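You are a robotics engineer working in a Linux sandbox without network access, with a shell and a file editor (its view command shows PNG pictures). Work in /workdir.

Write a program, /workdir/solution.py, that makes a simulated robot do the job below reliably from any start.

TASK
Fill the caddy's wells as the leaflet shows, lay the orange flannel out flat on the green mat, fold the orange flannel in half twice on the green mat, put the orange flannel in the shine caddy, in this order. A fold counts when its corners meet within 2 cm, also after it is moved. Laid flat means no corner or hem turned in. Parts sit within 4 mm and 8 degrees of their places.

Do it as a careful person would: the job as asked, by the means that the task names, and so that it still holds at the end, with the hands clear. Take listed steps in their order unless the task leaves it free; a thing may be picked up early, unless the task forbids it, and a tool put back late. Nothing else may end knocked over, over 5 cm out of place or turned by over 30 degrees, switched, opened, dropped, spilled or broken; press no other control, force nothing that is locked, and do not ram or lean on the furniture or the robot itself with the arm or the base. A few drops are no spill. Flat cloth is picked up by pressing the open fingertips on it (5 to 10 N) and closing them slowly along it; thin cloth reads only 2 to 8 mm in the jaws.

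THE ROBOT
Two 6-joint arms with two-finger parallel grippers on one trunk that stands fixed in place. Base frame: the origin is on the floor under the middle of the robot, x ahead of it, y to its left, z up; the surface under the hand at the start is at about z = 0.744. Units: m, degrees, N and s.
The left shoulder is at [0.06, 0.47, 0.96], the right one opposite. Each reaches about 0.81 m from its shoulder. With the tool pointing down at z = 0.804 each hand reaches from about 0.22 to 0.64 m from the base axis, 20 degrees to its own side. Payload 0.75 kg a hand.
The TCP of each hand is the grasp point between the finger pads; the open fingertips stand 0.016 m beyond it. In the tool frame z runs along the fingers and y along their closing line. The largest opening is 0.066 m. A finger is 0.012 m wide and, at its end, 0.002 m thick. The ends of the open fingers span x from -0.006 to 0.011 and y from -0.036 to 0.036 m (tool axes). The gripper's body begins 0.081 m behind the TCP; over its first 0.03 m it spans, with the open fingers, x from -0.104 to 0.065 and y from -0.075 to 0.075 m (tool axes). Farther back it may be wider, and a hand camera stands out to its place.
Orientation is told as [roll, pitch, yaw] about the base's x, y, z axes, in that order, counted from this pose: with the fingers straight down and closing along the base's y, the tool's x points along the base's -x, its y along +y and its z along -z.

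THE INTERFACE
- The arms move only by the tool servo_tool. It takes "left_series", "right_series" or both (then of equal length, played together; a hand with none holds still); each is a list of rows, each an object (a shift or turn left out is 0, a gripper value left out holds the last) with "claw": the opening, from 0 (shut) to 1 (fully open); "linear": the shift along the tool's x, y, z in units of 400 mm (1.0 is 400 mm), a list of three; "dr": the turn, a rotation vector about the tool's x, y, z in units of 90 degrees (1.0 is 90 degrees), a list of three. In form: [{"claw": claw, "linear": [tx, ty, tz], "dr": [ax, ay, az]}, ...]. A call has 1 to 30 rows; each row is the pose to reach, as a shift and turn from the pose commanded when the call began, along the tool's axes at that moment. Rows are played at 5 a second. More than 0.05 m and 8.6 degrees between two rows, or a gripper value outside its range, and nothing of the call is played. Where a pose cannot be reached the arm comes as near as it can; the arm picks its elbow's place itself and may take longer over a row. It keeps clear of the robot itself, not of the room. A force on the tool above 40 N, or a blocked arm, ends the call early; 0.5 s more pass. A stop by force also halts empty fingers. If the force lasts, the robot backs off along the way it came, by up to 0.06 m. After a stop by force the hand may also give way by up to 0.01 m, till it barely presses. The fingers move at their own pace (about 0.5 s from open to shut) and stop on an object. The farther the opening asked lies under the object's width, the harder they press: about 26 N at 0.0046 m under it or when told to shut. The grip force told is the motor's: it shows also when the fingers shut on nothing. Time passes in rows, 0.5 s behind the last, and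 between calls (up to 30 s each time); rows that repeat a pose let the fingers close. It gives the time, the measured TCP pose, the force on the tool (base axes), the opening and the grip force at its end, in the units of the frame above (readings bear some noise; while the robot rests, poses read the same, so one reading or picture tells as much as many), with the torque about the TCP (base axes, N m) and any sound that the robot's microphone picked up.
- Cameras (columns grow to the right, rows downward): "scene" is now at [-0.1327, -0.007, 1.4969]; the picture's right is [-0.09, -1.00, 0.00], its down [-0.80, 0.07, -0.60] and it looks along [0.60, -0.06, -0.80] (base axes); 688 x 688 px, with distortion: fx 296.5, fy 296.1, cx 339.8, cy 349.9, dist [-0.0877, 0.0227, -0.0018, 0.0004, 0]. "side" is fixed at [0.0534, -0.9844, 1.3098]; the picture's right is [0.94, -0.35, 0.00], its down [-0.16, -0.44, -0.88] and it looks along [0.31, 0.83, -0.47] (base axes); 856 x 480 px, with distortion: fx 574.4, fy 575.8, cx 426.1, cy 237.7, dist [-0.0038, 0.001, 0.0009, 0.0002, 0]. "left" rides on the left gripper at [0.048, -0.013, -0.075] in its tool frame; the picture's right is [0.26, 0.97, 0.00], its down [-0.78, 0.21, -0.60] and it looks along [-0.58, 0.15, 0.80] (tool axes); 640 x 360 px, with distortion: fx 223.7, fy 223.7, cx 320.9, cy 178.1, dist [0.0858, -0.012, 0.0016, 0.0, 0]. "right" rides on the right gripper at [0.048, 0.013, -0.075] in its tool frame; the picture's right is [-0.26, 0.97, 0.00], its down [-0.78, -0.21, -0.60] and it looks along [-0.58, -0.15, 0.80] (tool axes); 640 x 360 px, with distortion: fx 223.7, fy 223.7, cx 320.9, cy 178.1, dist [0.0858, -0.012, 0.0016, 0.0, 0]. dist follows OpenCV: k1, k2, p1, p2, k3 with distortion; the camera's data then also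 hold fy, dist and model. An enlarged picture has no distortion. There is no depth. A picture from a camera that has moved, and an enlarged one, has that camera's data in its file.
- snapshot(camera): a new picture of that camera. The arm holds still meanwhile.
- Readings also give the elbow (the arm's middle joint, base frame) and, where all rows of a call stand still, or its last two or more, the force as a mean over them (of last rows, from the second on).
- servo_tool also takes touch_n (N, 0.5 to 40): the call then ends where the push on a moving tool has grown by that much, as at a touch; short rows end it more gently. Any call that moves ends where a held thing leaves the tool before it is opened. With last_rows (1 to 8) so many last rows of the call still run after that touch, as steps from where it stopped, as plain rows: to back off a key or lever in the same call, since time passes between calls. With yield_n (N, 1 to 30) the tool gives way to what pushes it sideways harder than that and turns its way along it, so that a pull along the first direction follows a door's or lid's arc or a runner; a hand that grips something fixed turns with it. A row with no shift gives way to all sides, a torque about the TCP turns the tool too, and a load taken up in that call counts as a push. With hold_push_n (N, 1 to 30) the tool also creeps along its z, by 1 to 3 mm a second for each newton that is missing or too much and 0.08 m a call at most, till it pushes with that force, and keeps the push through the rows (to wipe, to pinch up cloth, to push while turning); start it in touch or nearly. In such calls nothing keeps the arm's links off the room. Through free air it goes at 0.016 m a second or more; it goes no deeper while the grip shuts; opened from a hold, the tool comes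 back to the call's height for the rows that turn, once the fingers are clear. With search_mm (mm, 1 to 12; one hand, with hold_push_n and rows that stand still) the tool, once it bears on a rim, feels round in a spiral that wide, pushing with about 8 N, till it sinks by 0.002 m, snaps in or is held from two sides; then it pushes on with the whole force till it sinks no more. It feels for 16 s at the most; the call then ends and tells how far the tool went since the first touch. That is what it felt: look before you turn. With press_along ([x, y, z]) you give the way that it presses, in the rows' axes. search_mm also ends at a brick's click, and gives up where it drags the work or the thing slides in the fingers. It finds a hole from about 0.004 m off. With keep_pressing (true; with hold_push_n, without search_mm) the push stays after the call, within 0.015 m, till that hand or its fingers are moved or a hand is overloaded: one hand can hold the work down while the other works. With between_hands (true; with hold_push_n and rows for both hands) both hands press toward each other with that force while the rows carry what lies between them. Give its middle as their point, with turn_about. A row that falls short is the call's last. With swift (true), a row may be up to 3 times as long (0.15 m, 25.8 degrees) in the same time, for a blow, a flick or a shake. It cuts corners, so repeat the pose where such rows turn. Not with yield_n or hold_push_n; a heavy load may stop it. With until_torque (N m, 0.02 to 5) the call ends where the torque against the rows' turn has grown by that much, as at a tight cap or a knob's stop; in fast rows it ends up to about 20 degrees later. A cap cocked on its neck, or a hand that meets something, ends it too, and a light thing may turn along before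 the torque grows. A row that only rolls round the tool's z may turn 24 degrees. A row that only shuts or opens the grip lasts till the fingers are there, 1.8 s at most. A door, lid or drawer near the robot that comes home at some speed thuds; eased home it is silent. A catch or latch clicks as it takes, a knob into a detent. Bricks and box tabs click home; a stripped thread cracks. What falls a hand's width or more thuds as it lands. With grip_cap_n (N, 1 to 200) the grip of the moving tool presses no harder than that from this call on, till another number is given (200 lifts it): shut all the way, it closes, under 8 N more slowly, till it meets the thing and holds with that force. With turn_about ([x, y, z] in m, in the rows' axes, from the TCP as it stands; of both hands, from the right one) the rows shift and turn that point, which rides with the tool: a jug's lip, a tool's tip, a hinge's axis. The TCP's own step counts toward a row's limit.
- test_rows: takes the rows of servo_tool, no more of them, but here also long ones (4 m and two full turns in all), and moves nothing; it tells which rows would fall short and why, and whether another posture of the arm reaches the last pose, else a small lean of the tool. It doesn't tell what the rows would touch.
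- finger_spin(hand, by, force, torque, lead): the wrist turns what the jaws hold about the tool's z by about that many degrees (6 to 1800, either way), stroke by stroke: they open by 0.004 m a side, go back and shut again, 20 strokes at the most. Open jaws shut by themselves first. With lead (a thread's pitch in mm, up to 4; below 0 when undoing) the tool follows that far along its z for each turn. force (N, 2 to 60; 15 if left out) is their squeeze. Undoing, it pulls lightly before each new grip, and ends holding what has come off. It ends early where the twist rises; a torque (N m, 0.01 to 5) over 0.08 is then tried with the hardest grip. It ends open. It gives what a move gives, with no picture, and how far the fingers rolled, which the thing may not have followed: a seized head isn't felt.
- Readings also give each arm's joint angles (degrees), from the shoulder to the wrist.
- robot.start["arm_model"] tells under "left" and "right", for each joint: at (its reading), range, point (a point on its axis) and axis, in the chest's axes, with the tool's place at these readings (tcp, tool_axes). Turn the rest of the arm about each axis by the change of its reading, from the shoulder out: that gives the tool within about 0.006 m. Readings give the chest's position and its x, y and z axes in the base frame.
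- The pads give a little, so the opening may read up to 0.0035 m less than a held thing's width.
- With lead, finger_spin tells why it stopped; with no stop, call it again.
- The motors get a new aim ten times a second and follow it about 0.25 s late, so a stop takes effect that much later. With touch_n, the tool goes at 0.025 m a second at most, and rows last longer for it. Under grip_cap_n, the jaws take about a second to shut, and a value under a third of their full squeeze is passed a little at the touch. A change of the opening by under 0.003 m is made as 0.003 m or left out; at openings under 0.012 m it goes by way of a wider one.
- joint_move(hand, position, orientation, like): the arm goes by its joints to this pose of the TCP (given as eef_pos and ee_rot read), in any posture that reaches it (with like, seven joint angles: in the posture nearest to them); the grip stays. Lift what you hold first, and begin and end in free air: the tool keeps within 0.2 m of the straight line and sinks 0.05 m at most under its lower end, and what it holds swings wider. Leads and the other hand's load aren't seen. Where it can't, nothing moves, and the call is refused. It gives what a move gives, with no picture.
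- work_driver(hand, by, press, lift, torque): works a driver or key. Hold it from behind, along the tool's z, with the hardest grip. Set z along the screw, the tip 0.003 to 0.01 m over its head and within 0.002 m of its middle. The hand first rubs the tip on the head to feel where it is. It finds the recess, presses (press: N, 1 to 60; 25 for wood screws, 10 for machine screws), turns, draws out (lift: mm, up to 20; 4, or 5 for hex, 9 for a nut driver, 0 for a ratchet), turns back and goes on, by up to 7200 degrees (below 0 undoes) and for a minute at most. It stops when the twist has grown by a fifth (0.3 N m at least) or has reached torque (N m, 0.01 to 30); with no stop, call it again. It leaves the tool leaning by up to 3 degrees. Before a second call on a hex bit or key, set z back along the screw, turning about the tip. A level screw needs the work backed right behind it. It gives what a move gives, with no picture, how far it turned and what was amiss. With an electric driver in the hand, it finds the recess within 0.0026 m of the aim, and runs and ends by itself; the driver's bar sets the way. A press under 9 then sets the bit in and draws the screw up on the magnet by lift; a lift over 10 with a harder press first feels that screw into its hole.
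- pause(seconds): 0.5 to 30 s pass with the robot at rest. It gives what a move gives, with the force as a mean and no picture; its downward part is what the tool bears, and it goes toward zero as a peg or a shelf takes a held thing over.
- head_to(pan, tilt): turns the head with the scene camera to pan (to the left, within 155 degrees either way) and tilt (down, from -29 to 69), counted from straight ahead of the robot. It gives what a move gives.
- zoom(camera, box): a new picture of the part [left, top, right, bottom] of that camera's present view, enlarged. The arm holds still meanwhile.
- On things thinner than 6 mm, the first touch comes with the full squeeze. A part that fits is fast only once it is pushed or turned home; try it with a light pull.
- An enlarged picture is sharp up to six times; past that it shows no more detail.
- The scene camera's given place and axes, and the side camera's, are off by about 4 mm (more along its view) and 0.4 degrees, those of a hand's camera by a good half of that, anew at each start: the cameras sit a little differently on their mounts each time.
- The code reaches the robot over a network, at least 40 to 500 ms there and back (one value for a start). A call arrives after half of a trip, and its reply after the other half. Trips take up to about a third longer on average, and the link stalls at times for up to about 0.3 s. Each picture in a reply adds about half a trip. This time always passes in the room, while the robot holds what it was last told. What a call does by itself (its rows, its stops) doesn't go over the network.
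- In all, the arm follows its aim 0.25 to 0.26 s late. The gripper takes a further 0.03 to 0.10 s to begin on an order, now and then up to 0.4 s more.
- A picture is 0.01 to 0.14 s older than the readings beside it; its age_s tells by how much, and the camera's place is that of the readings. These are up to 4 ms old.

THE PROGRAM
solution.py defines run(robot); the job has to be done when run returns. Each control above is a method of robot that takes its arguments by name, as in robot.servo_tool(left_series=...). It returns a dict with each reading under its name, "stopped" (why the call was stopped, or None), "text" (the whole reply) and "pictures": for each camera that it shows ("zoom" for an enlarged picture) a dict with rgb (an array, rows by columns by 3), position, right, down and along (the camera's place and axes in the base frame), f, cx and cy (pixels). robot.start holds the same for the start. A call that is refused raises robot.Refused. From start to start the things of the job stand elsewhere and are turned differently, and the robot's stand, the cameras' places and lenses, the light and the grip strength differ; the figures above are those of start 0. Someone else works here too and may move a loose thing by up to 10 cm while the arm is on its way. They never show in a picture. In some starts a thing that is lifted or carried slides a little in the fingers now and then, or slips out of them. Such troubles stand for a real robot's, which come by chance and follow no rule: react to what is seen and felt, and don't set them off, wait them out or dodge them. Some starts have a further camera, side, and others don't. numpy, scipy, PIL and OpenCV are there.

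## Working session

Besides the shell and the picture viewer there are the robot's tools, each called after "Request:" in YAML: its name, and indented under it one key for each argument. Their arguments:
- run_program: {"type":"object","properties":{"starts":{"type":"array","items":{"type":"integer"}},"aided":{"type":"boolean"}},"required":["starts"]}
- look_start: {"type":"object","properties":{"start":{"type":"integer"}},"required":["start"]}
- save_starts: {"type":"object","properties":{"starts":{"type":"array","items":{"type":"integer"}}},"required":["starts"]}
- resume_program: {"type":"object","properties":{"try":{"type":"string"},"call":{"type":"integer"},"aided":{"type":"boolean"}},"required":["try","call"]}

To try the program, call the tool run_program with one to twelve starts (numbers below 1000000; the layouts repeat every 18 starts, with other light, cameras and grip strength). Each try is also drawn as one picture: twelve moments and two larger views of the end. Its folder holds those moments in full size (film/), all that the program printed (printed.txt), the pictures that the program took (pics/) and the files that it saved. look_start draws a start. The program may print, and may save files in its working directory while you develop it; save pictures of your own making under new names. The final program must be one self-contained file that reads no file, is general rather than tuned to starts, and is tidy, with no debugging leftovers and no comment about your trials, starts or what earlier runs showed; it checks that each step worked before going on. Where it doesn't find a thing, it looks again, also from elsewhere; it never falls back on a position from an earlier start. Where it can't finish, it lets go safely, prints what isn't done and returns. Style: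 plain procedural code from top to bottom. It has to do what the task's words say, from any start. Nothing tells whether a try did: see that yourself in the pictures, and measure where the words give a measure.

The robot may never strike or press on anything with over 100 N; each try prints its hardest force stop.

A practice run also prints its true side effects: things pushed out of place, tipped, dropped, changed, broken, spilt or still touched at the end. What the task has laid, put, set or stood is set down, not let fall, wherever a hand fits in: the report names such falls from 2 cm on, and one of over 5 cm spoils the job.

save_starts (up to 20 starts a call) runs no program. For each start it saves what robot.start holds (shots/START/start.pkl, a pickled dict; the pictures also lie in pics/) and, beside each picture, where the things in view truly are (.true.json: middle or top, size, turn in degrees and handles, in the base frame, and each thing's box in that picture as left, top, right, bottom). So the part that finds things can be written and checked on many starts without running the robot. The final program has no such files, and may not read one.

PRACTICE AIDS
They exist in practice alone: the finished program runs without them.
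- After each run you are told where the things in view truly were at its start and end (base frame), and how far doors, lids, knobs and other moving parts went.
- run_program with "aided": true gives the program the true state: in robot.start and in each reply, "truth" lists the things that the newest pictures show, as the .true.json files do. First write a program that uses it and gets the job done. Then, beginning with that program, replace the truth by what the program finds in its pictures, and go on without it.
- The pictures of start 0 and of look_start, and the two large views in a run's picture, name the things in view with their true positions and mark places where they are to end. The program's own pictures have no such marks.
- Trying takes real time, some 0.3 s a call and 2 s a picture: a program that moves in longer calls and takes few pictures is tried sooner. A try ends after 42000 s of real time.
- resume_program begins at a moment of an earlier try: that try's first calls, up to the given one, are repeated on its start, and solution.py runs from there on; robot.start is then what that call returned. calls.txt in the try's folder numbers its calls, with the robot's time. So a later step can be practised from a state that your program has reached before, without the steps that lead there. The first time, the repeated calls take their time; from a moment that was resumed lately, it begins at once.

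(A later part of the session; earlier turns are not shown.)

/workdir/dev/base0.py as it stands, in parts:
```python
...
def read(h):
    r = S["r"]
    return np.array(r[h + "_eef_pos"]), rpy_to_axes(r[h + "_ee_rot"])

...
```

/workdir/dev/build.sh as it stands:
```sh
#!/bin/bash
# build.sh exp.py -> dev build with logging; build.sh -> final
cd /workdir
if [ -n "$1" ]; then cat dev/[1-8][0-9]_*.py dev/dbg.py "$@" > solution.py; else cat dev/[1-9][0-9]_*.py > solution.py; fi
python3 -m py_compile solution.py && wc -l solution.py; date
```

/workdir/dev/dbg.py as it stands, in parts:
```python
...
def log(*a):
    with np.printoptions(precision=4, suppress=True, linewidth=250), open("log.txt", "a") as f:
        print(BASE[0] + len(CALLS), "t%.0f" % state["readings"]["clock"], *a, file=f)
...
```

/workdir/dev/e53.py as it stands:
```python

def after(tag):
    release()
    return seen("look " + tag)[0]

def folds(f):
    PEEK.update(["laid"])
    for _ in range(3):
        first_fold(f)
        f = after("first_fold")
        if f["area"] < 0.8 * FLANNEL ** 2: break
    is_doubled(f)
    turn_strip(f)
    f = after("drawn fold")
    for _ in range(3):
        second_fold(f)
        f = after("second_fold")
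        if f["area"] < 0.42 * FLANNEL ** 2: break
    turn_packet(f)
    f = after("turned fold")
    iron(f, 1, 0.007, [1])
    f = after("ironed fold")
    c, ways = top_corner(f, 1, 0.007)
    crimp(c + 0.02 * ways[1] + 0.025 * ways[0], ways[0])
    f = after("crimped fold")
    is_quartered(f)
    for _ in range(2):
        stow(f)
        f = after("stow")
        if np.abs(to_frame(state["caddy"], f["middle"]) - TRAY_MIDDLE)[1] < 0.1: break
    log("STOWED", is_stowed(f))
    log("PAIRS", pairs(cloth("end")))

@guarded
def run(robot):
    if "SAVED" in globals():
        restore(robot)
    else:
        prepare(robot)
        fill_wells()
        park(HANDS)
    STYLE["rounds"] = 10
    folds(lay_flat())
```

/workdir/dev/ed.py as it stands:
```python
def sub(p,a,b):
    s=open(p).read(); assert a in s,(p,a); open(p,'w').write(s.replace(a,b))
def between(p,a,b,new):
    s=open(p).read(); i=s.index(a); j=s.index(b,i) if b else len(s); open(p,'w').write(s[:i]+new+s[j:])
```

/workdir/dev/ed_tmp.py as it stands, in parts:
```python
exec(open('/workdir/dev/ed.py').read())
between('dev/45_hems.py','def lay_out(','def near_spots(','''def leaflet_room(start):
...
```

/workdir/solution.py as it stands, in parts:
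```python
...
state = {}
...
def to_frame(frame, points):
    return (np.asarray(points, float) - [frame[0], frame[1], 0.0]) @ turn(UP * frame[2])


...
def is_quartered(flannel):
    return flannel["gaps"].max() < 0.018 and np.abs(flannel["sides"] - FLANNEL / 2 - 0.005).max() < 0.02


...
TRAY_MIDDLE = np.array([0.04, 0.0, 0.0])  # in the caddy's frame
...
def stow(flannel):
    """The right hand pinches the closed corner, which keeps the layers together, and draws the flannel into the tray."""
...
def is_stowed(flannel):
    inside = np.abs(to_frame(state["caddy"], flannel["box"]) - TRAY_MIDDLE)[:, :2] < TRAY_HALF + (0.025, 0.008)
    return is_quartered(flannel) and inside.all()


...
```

```bash
cd /workdir && cat dev/50_flatten.py dev/70_stow.py dev/80_job.py dev/dbg.py
```

```text
# ---------------------------------------------------------------- laying the flannel flat

def work_place():
    """The frame on the mat where the flannel is to lie: as near the middle between the arms as the mat allows."""
    wanted = to_frame(state["mat"], [0.445, 0.0, 0.0]) * (0.55, 1.0, 1.0)
    return np.r_[from_frame(state["mat"], np.clip(wanted, (-0.02, -0.03, 0.0), (0.042, 0.03, 0.0)))[:2], state["mat"][2]]


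def landing():
    """The frame at the middle of the flannel's near hem, when it lies at that place."""
    return np.r_[from_frame(work_place(), [-FLANNEL / 2, 0.0, 0.0])[:2], state["mat"][2]]


def lane():
    """The frame at which both hands take a hem best, clear of the caddy and of the bench's edge."""
    return np.array([landing()[0], max(landing()[1], 0.0), state["mat"][2]])


def is_spread(flannel):
    """Whether the flannel lies in one layer, with nothing turned in but perhaps the tips of its corners."""
    dents = np.abs(flannel["dents"][:, 20:-20]).max()
    log("FLAT? dents %.3f gaps %.3f tucks %.3f" % (dents, flannel["gaps"].max(), flannel["tucks"].max()))
    return (dents < SPREAD and flannel["gaps"].max() < 0.045 and flannel["tucks"].max() < 0.013
            and flannel["sides"].min() > 0.955 * FLANNEL and flannel["area"] > 0.95 * FLANNEL ** 2)


def is_flat(flannel):
    return is_spread(flannel) and flannel["gaps"].max() < SPREAD and flannel["area"] > 0.98 * FLANNEL ** 2


def lies_on_mat(flannel):
    return np.abs(to_frame(state["mat"], flannel["box"])[:, :2]).max() < MAT_HALF + 0.012


def trail(hand):
    """Lifts the held flannel till it hangs free and trails it to the left, between the arms."""
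    point, end = held_point(hand), np.array([lane()[0] + 0.06, 0.18 + lane()[1] if hand == "left" else 0.15, 0.0])
    start, facing = at_height([end[0], max(end[1] - 0.45, state["mat"][1] - 0.15)], 0.0), -SIDE[hand] * math.pi / 2
    rolls = [wrapped(angle - bearing(outward(hand, place))) for angle, place in ((facing_of(hand), point), (facing, start))]
    path = []
    for share, z in ((0.0, 0.86), (0.1, 1.0), (0.3, 1.12), (0.6, 1.13), (1.0, 1.11)):
        place = at_height(point + share * (start - point), z)
        path.append(carrying(hand, place, bearing(outward(hand, place)) + rolls[0] + share * (rolls[1] - rolls[0])))
    follow({hand: path}, step=0.04)
    follow({hand: [carrying(hand, at_height(start + share * (end - start), MAT_Z + height), facing)
                   for share, height in ((0.3, 0.3), (0.58, 0.23), (0.82, 0.11), (0.93, 0.035), (1.0, 0.012))]}, step=0.03)


def release():
    """Lays down whatever the hands hold and clears them away."""
    held = [hand for hand in HANDS if 0.001 < opening(hand) < 0.015]
    if len(held) == 1 and held_point(held[0])[2] > MAT_Z + 0.06:
        park([other(held[0])])
        trail(held[0])
    if held:
        let_go(held)
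    park(HANDS)


def hang_out(flannel):
    """One hand lifts the flannel by a place as far from its middle as it can reach, and trails it between the arms."""
    depths = cv2.distanceTransform(flannel["mask"].astype(np.uint8), cv2.DIST_L2, 3) * CELL
    points = flannel["grid"][::6, ::6][depths[::6, ::6] > 0.015]
    for point in points[np.argsort(-np.linalg.norm(points - flannel["middle"], axis=1))]:
        hand, in_caddy = "left" if point[1] > 0 else "right", to_frame(state["caddy"], point)
        if np.all(np.abs(in_caddy - TRAY_MIDDLE)[:2] < 0.07) or np.any(np.abs(in_caddy[:2]) > CADDY_HALF + 0.03):
            pose = pressing(hand, point, bearing(outward(hand, point)))
            if pose is not None:
                log("HANG OUT", hand, point)
                approach({hand: pose})
                if pinch({hand: pose}, {hand: np.zeros(3)}, HEM_WIDTH):
                    trail(hand)
                return
    raise Trouble("the flannel is out of reach")


def draw(hem):
    """One hand pinches a hem toward its leading end and pulls it to the lane. False if no hand can do that."""
    side = "left" if hem[len(hem) // 2][1] > lane()[1] else "right"
    target = at_height([max(lane()[0] + 0.025, 0.33), lane()[1] - SIDE[side] * 0.04], MAT_Z + 0.03)
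    for share, hand in itertools.product((0.22, 0.12, 0.0, -0.15), (side, other(side))):
        point, inward = spot = hem_spot(hem, round(len(hem) * (0.5 + SIDE[side] * share)))
        if np.linalg.norm((target - point)[:2]) < 0.05 or level(target - point) @ inward > 0.4:
            continue
        pose = hem_grip(hand, spot, point + SIDE[hand] * np.cross(inward, UP), 0)
        if pose is not None:
            log("DRAW", hand, point, "%.0f" % math.degrees(bearing(inward)), target)
            if pinch_hem({hand: pose}, {hand: spot}):
                facing = lane()[2] - SIDE[hand] * math.pi / 2 - SIDE[side] * 0.17
                follow({hand: [carrying(hand, at_height(point + 0.1 * (target - point), target[2]), facing_of(hand)),
                               carrying(hand, target, facing), carrying(hand, target - 0.014 * UP, facing)]}, step=0.02)
                go(goals([hand]), -HEM_WIDTH / 2 * heading(lane()[2]), step=0.005, jaws=HEM_WIDTH)
                go(goals([hand]), 0.06 * UP, step=0.02)
            return True
    return False


def turned_in(flannel, hem):
    """The width of a strip that is turned in along the side at the start of a hem and at its end, of a nearly open flannel."""
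    first, last = (np.linalg.norm(flannel["box"] - end, axis=1).argmin() for end in (hem[0], hem[-1]))
    amiss = np.median(np.abs(flannel["tucks"][[first - 1, last]]), 1)
    lacking = FLANNEL - np.linalg.norm(flannel["box"][first] - flannel["box"][last])
    return lacking * (amiss == amiss.max()) * (0.015 < lacking < 0.045 and flannel["area"] > 0.8 * FLANNEL ** 2)


def turn_over(flannel, hem):
    """Both hands lift the flannel by the ends of a hem and lay it down away from the robot. False if they have no room."""
    strips = turned_in(flannel, hem)
    gaps = np.round((SIDE_GAP + strips[:, None] + [0.0, 0.015, 0.03]) / CELL).astype(int)
    for (first, last), hands in itertools.product(sorted(itertools.product(*gaps), key=sum), (HANDS, HANDS[::-1])):
        spots = dict(zip(hands, (hem_spot(hem, first), hem_spot(hem, len(hem) - 1 - last))))
        poses = hem_grips(spots) if spots["left"][0][1] > spots["right"][0][1] - 0.05 else None
        if poses is not None:
            course = np.r_[hem[first:len(hem) - last:25], [hem[-1 - last]]]
            hold = min(np.linalg.norm(np.diff(course, axis=0), axis=1).sum(), FLANNEL - 2 * SIDE_GAP), FACE_TO_FACE
            place = landing() if len(hem) * CELL > 0.8 * FLANNEL else lane()
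            log("TURN", hands[0], first, last, len(hem), np.ravel([spots[h][0][:2] for h in hands]), "span %.3f" % hold[0])
            if lift_by_hem(poses, spots, hold, place):
                free, track = land_hem(place, hold, (0.0, 0.012))
                lay_out(track if free is None else np.r_[free[0], track[1:]], hold)
            return True
    return False


def open_out(flannel):
    """Turns the flannel over by a likely hem, or draws a much likelier one within reach. False if neither can be done."""
    moves = [(weight * score, weight, hem) for score, hem in find_hems(flannel)[:4] for weight in (1.0, 0.4)]
    return any(turn_over(flannel, hem) if weight == 1.0 else draw(hem)
               for _, weight, hem in sorted(moves, key=lambda move: -move[0]))


def lay_flat():
    """Works on the flannel until it lies flat on the mat, and gives its map."""
    best, idle, strokes = 0.0, 0, 0
    for count in range(STYLE["rounds"]):
        flannel = seen("look round%d" % count)[0]
        flat = is_flat(flannel)
        if flat and lies_on_mat(flannel):
            return flannel
        if is_spread(flannel) and flannel["gaps"].max() >= SPREAD and strokes < 3 and smooth_corner(flannel):
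            strokes += 1
        else:
            idle = 0 if flannel["area"] > min(1.05 * best, 0.8 * FLANNEL ** 2) else idle + 1
            best, strokes = max(best, flannel["area"]), 0
            if idle == 4 or not (flat and slide_flannel(flannel, work_place()) or open_out(flannel)):
                best = 0.0
                hang_out(flannel)
        release()
    raise Trouble("the flannel would not lie flat")


# ---------------------------------------------------------------- putting the flannel in the caddy

TRAY_MIDDLE = np.array([0.04, 0.0, 0.0])  # in the caddy's frame
TRAY_HALF = np.array([0.0975, 0.115])
# The way of the closed corner over the tray's left wall: left of the tray's middle, height over its floor, and turn.
STOW_PATH = ((0.2, 0.023, -0.2), (0.15, 0.05, -0.4), (0.08, 0.05, -0.6), (0.0, 0.05, -0.6), (-0.05, 0.03, -0.6),
             (-0.07, 0.008, -0.6))


def stow(flannel):
    """The right hand pinches the closed corner, which keeps the layers together, and draws the flannel into the tray."""
    find_caddy([])
    corner = flannel["box"][closed_corner(flannel)]
    inward = level(flannel["box"].mean(0) - corner)
    pose = pressing("right", corner + 0.017 * inward, bearing(np.cross(inward, UP)), 0, 3.0 * inward)
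    if pose is None:
        raise Trouble("the folded flannel is out of reach")
    approach({"right": pose})
    if not pinch({"right": pose}, {"right": 0.023 * inward}, 0.05, 9.0, 0.012 * UP):
        return
    log("THICK %.4f" % thickness("right")); cloth("up")
    start = to_frame(state["caddy"], held_point("right")) - TRAY_MIDDLE
    stages = [stage for stage in STOW_PATH[:-1] if stage[0] < start[1]] + [STOW_PATH[-1]]
    follow({"right": [carrying("right", from_frame(state["caddy"], TRAY_MIDDLE + [0.016, left, TRAY_Z + height]),
                               state["caddy"][2] + math.pi / 4 + angle) for left, height, angle in stages]}, step=0.012)
    cloth("laid")
    set_jaws({"right": 0.03}, 4)
    go(goals(["right"]), 0.09 * UP, step=0.015)


def is_stowed(flannel):
    inside = np.abs(to_frame(state["caddy"], flannel["box"]) - TRAY_MIDDLE)[:, :2] < TRAY_HALF + (0.025, 0.008)
    return is_quartered(flannel) and inside.all()


# ---------------------------------------------------------------- the job

def carry_out(step, flannel, as_before, as_wanted):
    """Repeats a step while the flannel still lies as before. Gives its map once it lies as wanted, else None."""
    for _ in range(4):
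        step(flannel)
        release()
        flannel = seen("look " + step.__name__)[0]
        if as_wanted(flannel):
            return flannel
        if not as_before(flannel):
            break
    return None


def fold_and_put_away(undone):
    """Lays the flannel flat, folds it twice and puts it in the caddy. Where a step spoils it, all begins again."""
    for _ in range(STYLE["tries"]):
        undone[:] = STEPS[1:]
        flannel = lay_flat()
        undone[:] = STEPS[2:]
        flannel = carry_out(first_fold, flannel, is_flat, is_doubled)
        flannel = flannel and carry_out(second_fold, flannel, is_doubled, is_quartered)
        if flannel:
            undone[:] = STEPS[3:]
            flannel = carry_out(stow, press_corners(flannel), is_quartered, is_stowed)
            if flannel and is_stowed(press_corners(flannel)):
                undone.clear()
                return
    raise Trouble("the folds did not hold")


STEPS = ("fill the caddy's wells", "lay the flannel flat on the mat", "fold it twice", "put it in the caddy")


import pickle, time, copy, base64, zlib
CALLS = []
VIEWS = []
MARKS = {}
BASE = [0]
_command = command
def command(name, **arguments):
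    try:
        reply = _command(name, **arguments)
    except state["robot"].Refused as e:
        log("REFUSED", name, str(e)[:200]); raise
    if reply.get("truth"):
        state.setdefault("truth", {}).update({t["name"]: t for t in reply["truth"]})
    CALLS.append((name, arguments, {k: v for k, v in reply.items() if k not in ("pictures",)}))
    if reply.get("stopped"): log("STOPPED", name, str(reply["stopped"])[:150])
    for m in re.findall(r"\w+ hand out of reach.*", reply.get("text", "")): log("SHORT", m[:5], m[55:160])
    return reply
def _keep(f):
    def g(*a, **k):
        v = f(*a, **k); VIEWS.append((len(CALLS), dict({k: x for k, x in v.items() if k != "rgb"}, truth=dict(state.get("truth", {}))))); return v
    return g
hand_view, scene_zoom, scene_view = _keep(hand_view), _keep(scene_zoom), _keep(scene_view)
def log(*a):
    with np.printoptions(precision=4, suppress=True, linewidth=250), open("log.txt", "a") as f:
        print(BASE[0] + len(CALLS), "t%.0f" % state["readings"]["clock"], *a, file=f)
def thing(name):
    return state.get("truth", {}).get(name) or [t for t in state["robot"].start["truth"] if t["name"] == name][0]
def show(hand, tag=""):
    p, R = hand_pose(hand); g, G = state["goal"][hand]; r = state["readings"]
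    log(tag, hand, p, "miss", np.round((p - g) * 1000, 1), np.round(np.degrees(turn_between(G, R)), 1), "F", r[hand + "_wrist_force"], "w", r[hand + "_grip_width"], r[hand + "_finger_force"])
def _plain():
    s = {k: v for k, v in state.items() if k not in ("robot", "lens", "readings")}
    s["lens"] = dict({k: v for k, v in state["lens"].items() if k not in ("rgb", "colours")}, shape=state["lens"]["rgb"].shape)
    s["readings"] = {k: v for k, v in state["readings"].items() if k not in ("pictures", "text", "truth")}
    return copy.deepcopy(s)
def mark(name):
    MARKS[name] = (BASE[0] + len(CALLS), _plain()); log("MARK", name); dump()
def restore(robot):
    ms = pickle.loads(zlib.decompress(base64.b64decode(SAVED)))
    n, s = min(ms if isinstance(ms, list) else [ms], key=lambda m: abs(m[1]["readings"]["clock"] - robot.start["clock"]) + np.abs(np.subtract(m[1]["readings"]["left_eef_pos"], robot.start["left_eef_pos"])).sum() * 1000)
    BASE[0] = n; state["push"] = {h: 0.0 for h in HANDS}; state["astray"] = set(); state.update(s); state["robot"] = robot
    state["lens"]["rgb"] = np.zeros(state["lens"]["shape"], np.uint8)
    log("RESTORED", robot.start.get("clock"))
def dump():
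    pickle.dump((CALLS, VIEWS, _plain()), open("log.pkl", "wb")); pickle.dump(MARKS, open("marks.pkl", "wb"))
def guarded(f):
    def run(robot):
        try:
            f(robot)
        except Exception:
            import traceback
            log(traceback.format_exc()); print(traceback.format_exc().splitlines()[-1][-80:])
        dump()
    return run
def prepare(robot):
    begin(robot)
    key = tuple(round(float(v), 2) for v in (state["lens"]["f"], state["lens"]["cx"]))
    known = [v for k, v in pickle.loads(zlib.decompress(base64.b64decode(CACHE))).items() if k[-2:] == key]
    park(HANDS)
    if known:
        state.update(known[0])
        for hand in HANDS: state["goal"][hand] = hand_pose(hand)
        log("cached calibration")
    else:
        survey()
        for hand in HANDS:
            calibrate(hand); park([hand])
        mark("calibrated")
def cloth(tag=""):
    t = thing("orange flannel"); c = np.array(t["own_corners"])
    log("CLOTH", tag, t["lies_open"], t["own_corners"], "top", t["top_z"], "sides", np.linalg.norm(c - np.roll(c, 1, 0), axis=1))
< truncated lines 295-327 >
... q2<=70 -> reach at table .594 upright, .69 at 30deg tilt, .72 at 45
```

```bash
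cd /workdir
python3 - <<'EOF'
exec(open('dev/ed.py').read())
sub('dev/e53.py','''    f = after("crimped fold")
''','''    f = after("crimped fold")
    is_quartered(f)
    for _ in range(2):
        stow(f)
        f = after("stow")
        if np.abs(to_frame(state["caddy"], f["middle"]) - TRAY_MIDDLE)[1] < 0.1: break
    log("STOWED", is_stowed(f))
''')
sub('dev/e53.py','PEEK.update(["laid", "top"])','PEEK.update(["laid"])')
EOF
sed -n '/^def cloth/,$p' dev/dbg.py; dev/build.sh dev/_cache.py dev/e53.py; python3 -c "import ast;ast.parse(open('solution.py').read())"; cat dev/t82.py
```

```text
def cloth(tag=""):
    t = thing("orange flannel"); c = np.array(t["own_corners"])
    log("CLOTH", tag, t["lies_open"], t["own_corners"], "top", t["top_z"], "sides", np.linalg.norm(c - np.roll(c, 1, 0), axis=1))
    return c + np.r_[state["mat"][:2] - thing("green mat")["top"][:2], 0]
def cloth_now():
    return np.array(thing("orange flannel")["own_corners"])
def look(tag, centre=None, r=0.22):
    m = state["mat"] if centre is None else centre
    scene_zoom(corners_of([m[0], m[1], 0], (r, r), MAT_Z if centre is None else centre[2]))
    return cloth(tag)
STYLE = {"rounds": 12, "tries": 1, "jaws": 0.05, "grip": 0.075, "bias": 0.004}
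PEEK = set()
def pairs(c): return np.round(1000 * np.sort([np.linalg.norm(a - b) for i, a in enumerate(c) for b in c[:i]]))
def seen(tag):
    f = look_at_flannel(); VIEWS[-1][1]["tag"] = tag
    c = cloth("%s A %.3f S %s G %s N %.0f %s" % (tag, f["area"] / FLANNEL ** 2, np.round(f["sides"] * 1000), np.round(f["gaps"] * 1000), 1000 * near_hem(f, state["mat"][2])[2], state["why"]))
    mark(tag + "." * sum(k.rstrip(".") == tag for k in MARKS))
    if "fold" in tag or "carried" in tag or "missed" in tag: log("PAIRS", pairs(c))
    return f, c
def peek(hands, tag):
    for hand in hands:
        if tag in ("push", "shut", "up", "laid", "opened", "swept"):
            r = state["readings"]; g = state["goal"][hand]
            log("  ", tag, hand, tips_of(hand), "miss", np.round((hand_pose(hand)[0] - g[0]) * 1000, 1), "lean %.0f" % math.degrees(math.acos(min(-g[1][2, 2], 1))), "Fz", r[hand + "_wrist_force"][2], "w", r[hand + "_grip_width"], r[hand + "_finger_force"])
        if tag in PEEK and tag not in ("hang", "laid", "opened"): hand_view(hand, None if tag == "top" else (140, 30, 500, 270)); VIEWS[-1][1]["tag"] = "s " + tag + " " + hand
    if tag in ("down", "opened") and "both" in PEEK:
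        state["lens"] = state["lens"]; scene_zoom(corners_of([0.38, 0, 0], (0.01, 0.01), MAT_Z)); cloth(tag)
    if tag in PEEK and tag in ("hang", "laid", "opened"):
        m = np.mean([tips_of(h) for h in hands], 0); m[2] = (m[2] + MAT_Z) / 2
        scene_zoom(corners_of([m[0], m[1], 0], (0.2 if tag == "hang" else 0.12,) * 2, m[2])); VIEWS[-1][1]["tag"] = "look " + tag; cloth(tag)
2486 solution.py
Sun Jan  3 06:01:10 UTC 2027
# corners by layer for the two-hand folds: t82.py runs...
import sys,re,ast,numpy as np
f=lambda p:'(%3.0f %3.0f %2.0f)'%tuple(p)
for run in sys.argv[1:]:
    print('==',run); ids=None; hands={}
    for l in open(run+'/log.txt'):
        m=re.match(r'\d+ t\d+ +(laid|swept) (left|right) \[(.*?)\] miss \[(.*?)\] lean (\d+)',l)
        if m: hands[m.group(2)]=(np.array(m.group(3).split(),float)*1000,np.array(m.group(4).split(),float),m.group(5))
        m=re.match(r'(\d+) t\d+ CLOTH (look )?([a-z_]+)(.*?)(\[\[.*?\]\])',l)
        if not m: continue
        c=np.array(ast.literal_eval(m.group(5)))*1000-[0,0,744]; tag=m.group(3)
        if tag=='round':
            o=np.argsort(c[:,0]); near=o[:2][np.argsort(-c[o[:2],1])]; far=o[2:][np.argsort(-c[o[2:],1])]
            ids=[far[1],near[1],near[0],far[0]]; flat=c[ids]; shown=False; continue   # L1 A right, L2 B right, L3 B left, L4 A left
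        if ids is None or tag in('free','up','hang'): continue
        c=c[ids]; d=np.linalg.norm(c[:,None]-c[None],axis=2)
        if not shown: print('     flat far L',f(flat[3]),'R',f(flat[0]),'near L',f(flat[2]),'R',f(flat[1])); shown=True
        extra=' '.join('%s%s miss %s lean %s'%(h[0],np.round(p[:2]).astype(int),np.round(ms).astype(int),le) for h,(p,ms,le) in hands.items()) if tag=='laid' else ''; hands={}
        if d.max()>180: print('%4s %-11s L %s A %s  R %s A %s'%(m.group(1),tag,f(c[2]-np.r_[c[3,:2],0]),f(c[3]),f(c[1]-np.r_[c[0,:2],0]),f(c[0])),extra)
        else: print('%4s %-11s'%(m.group(1),tag),f(c[0]),' '.join(f(p) for p in c[1:]-np.r_[c[0,:2],0]),'max %.0f'%d.max(),extra)
```

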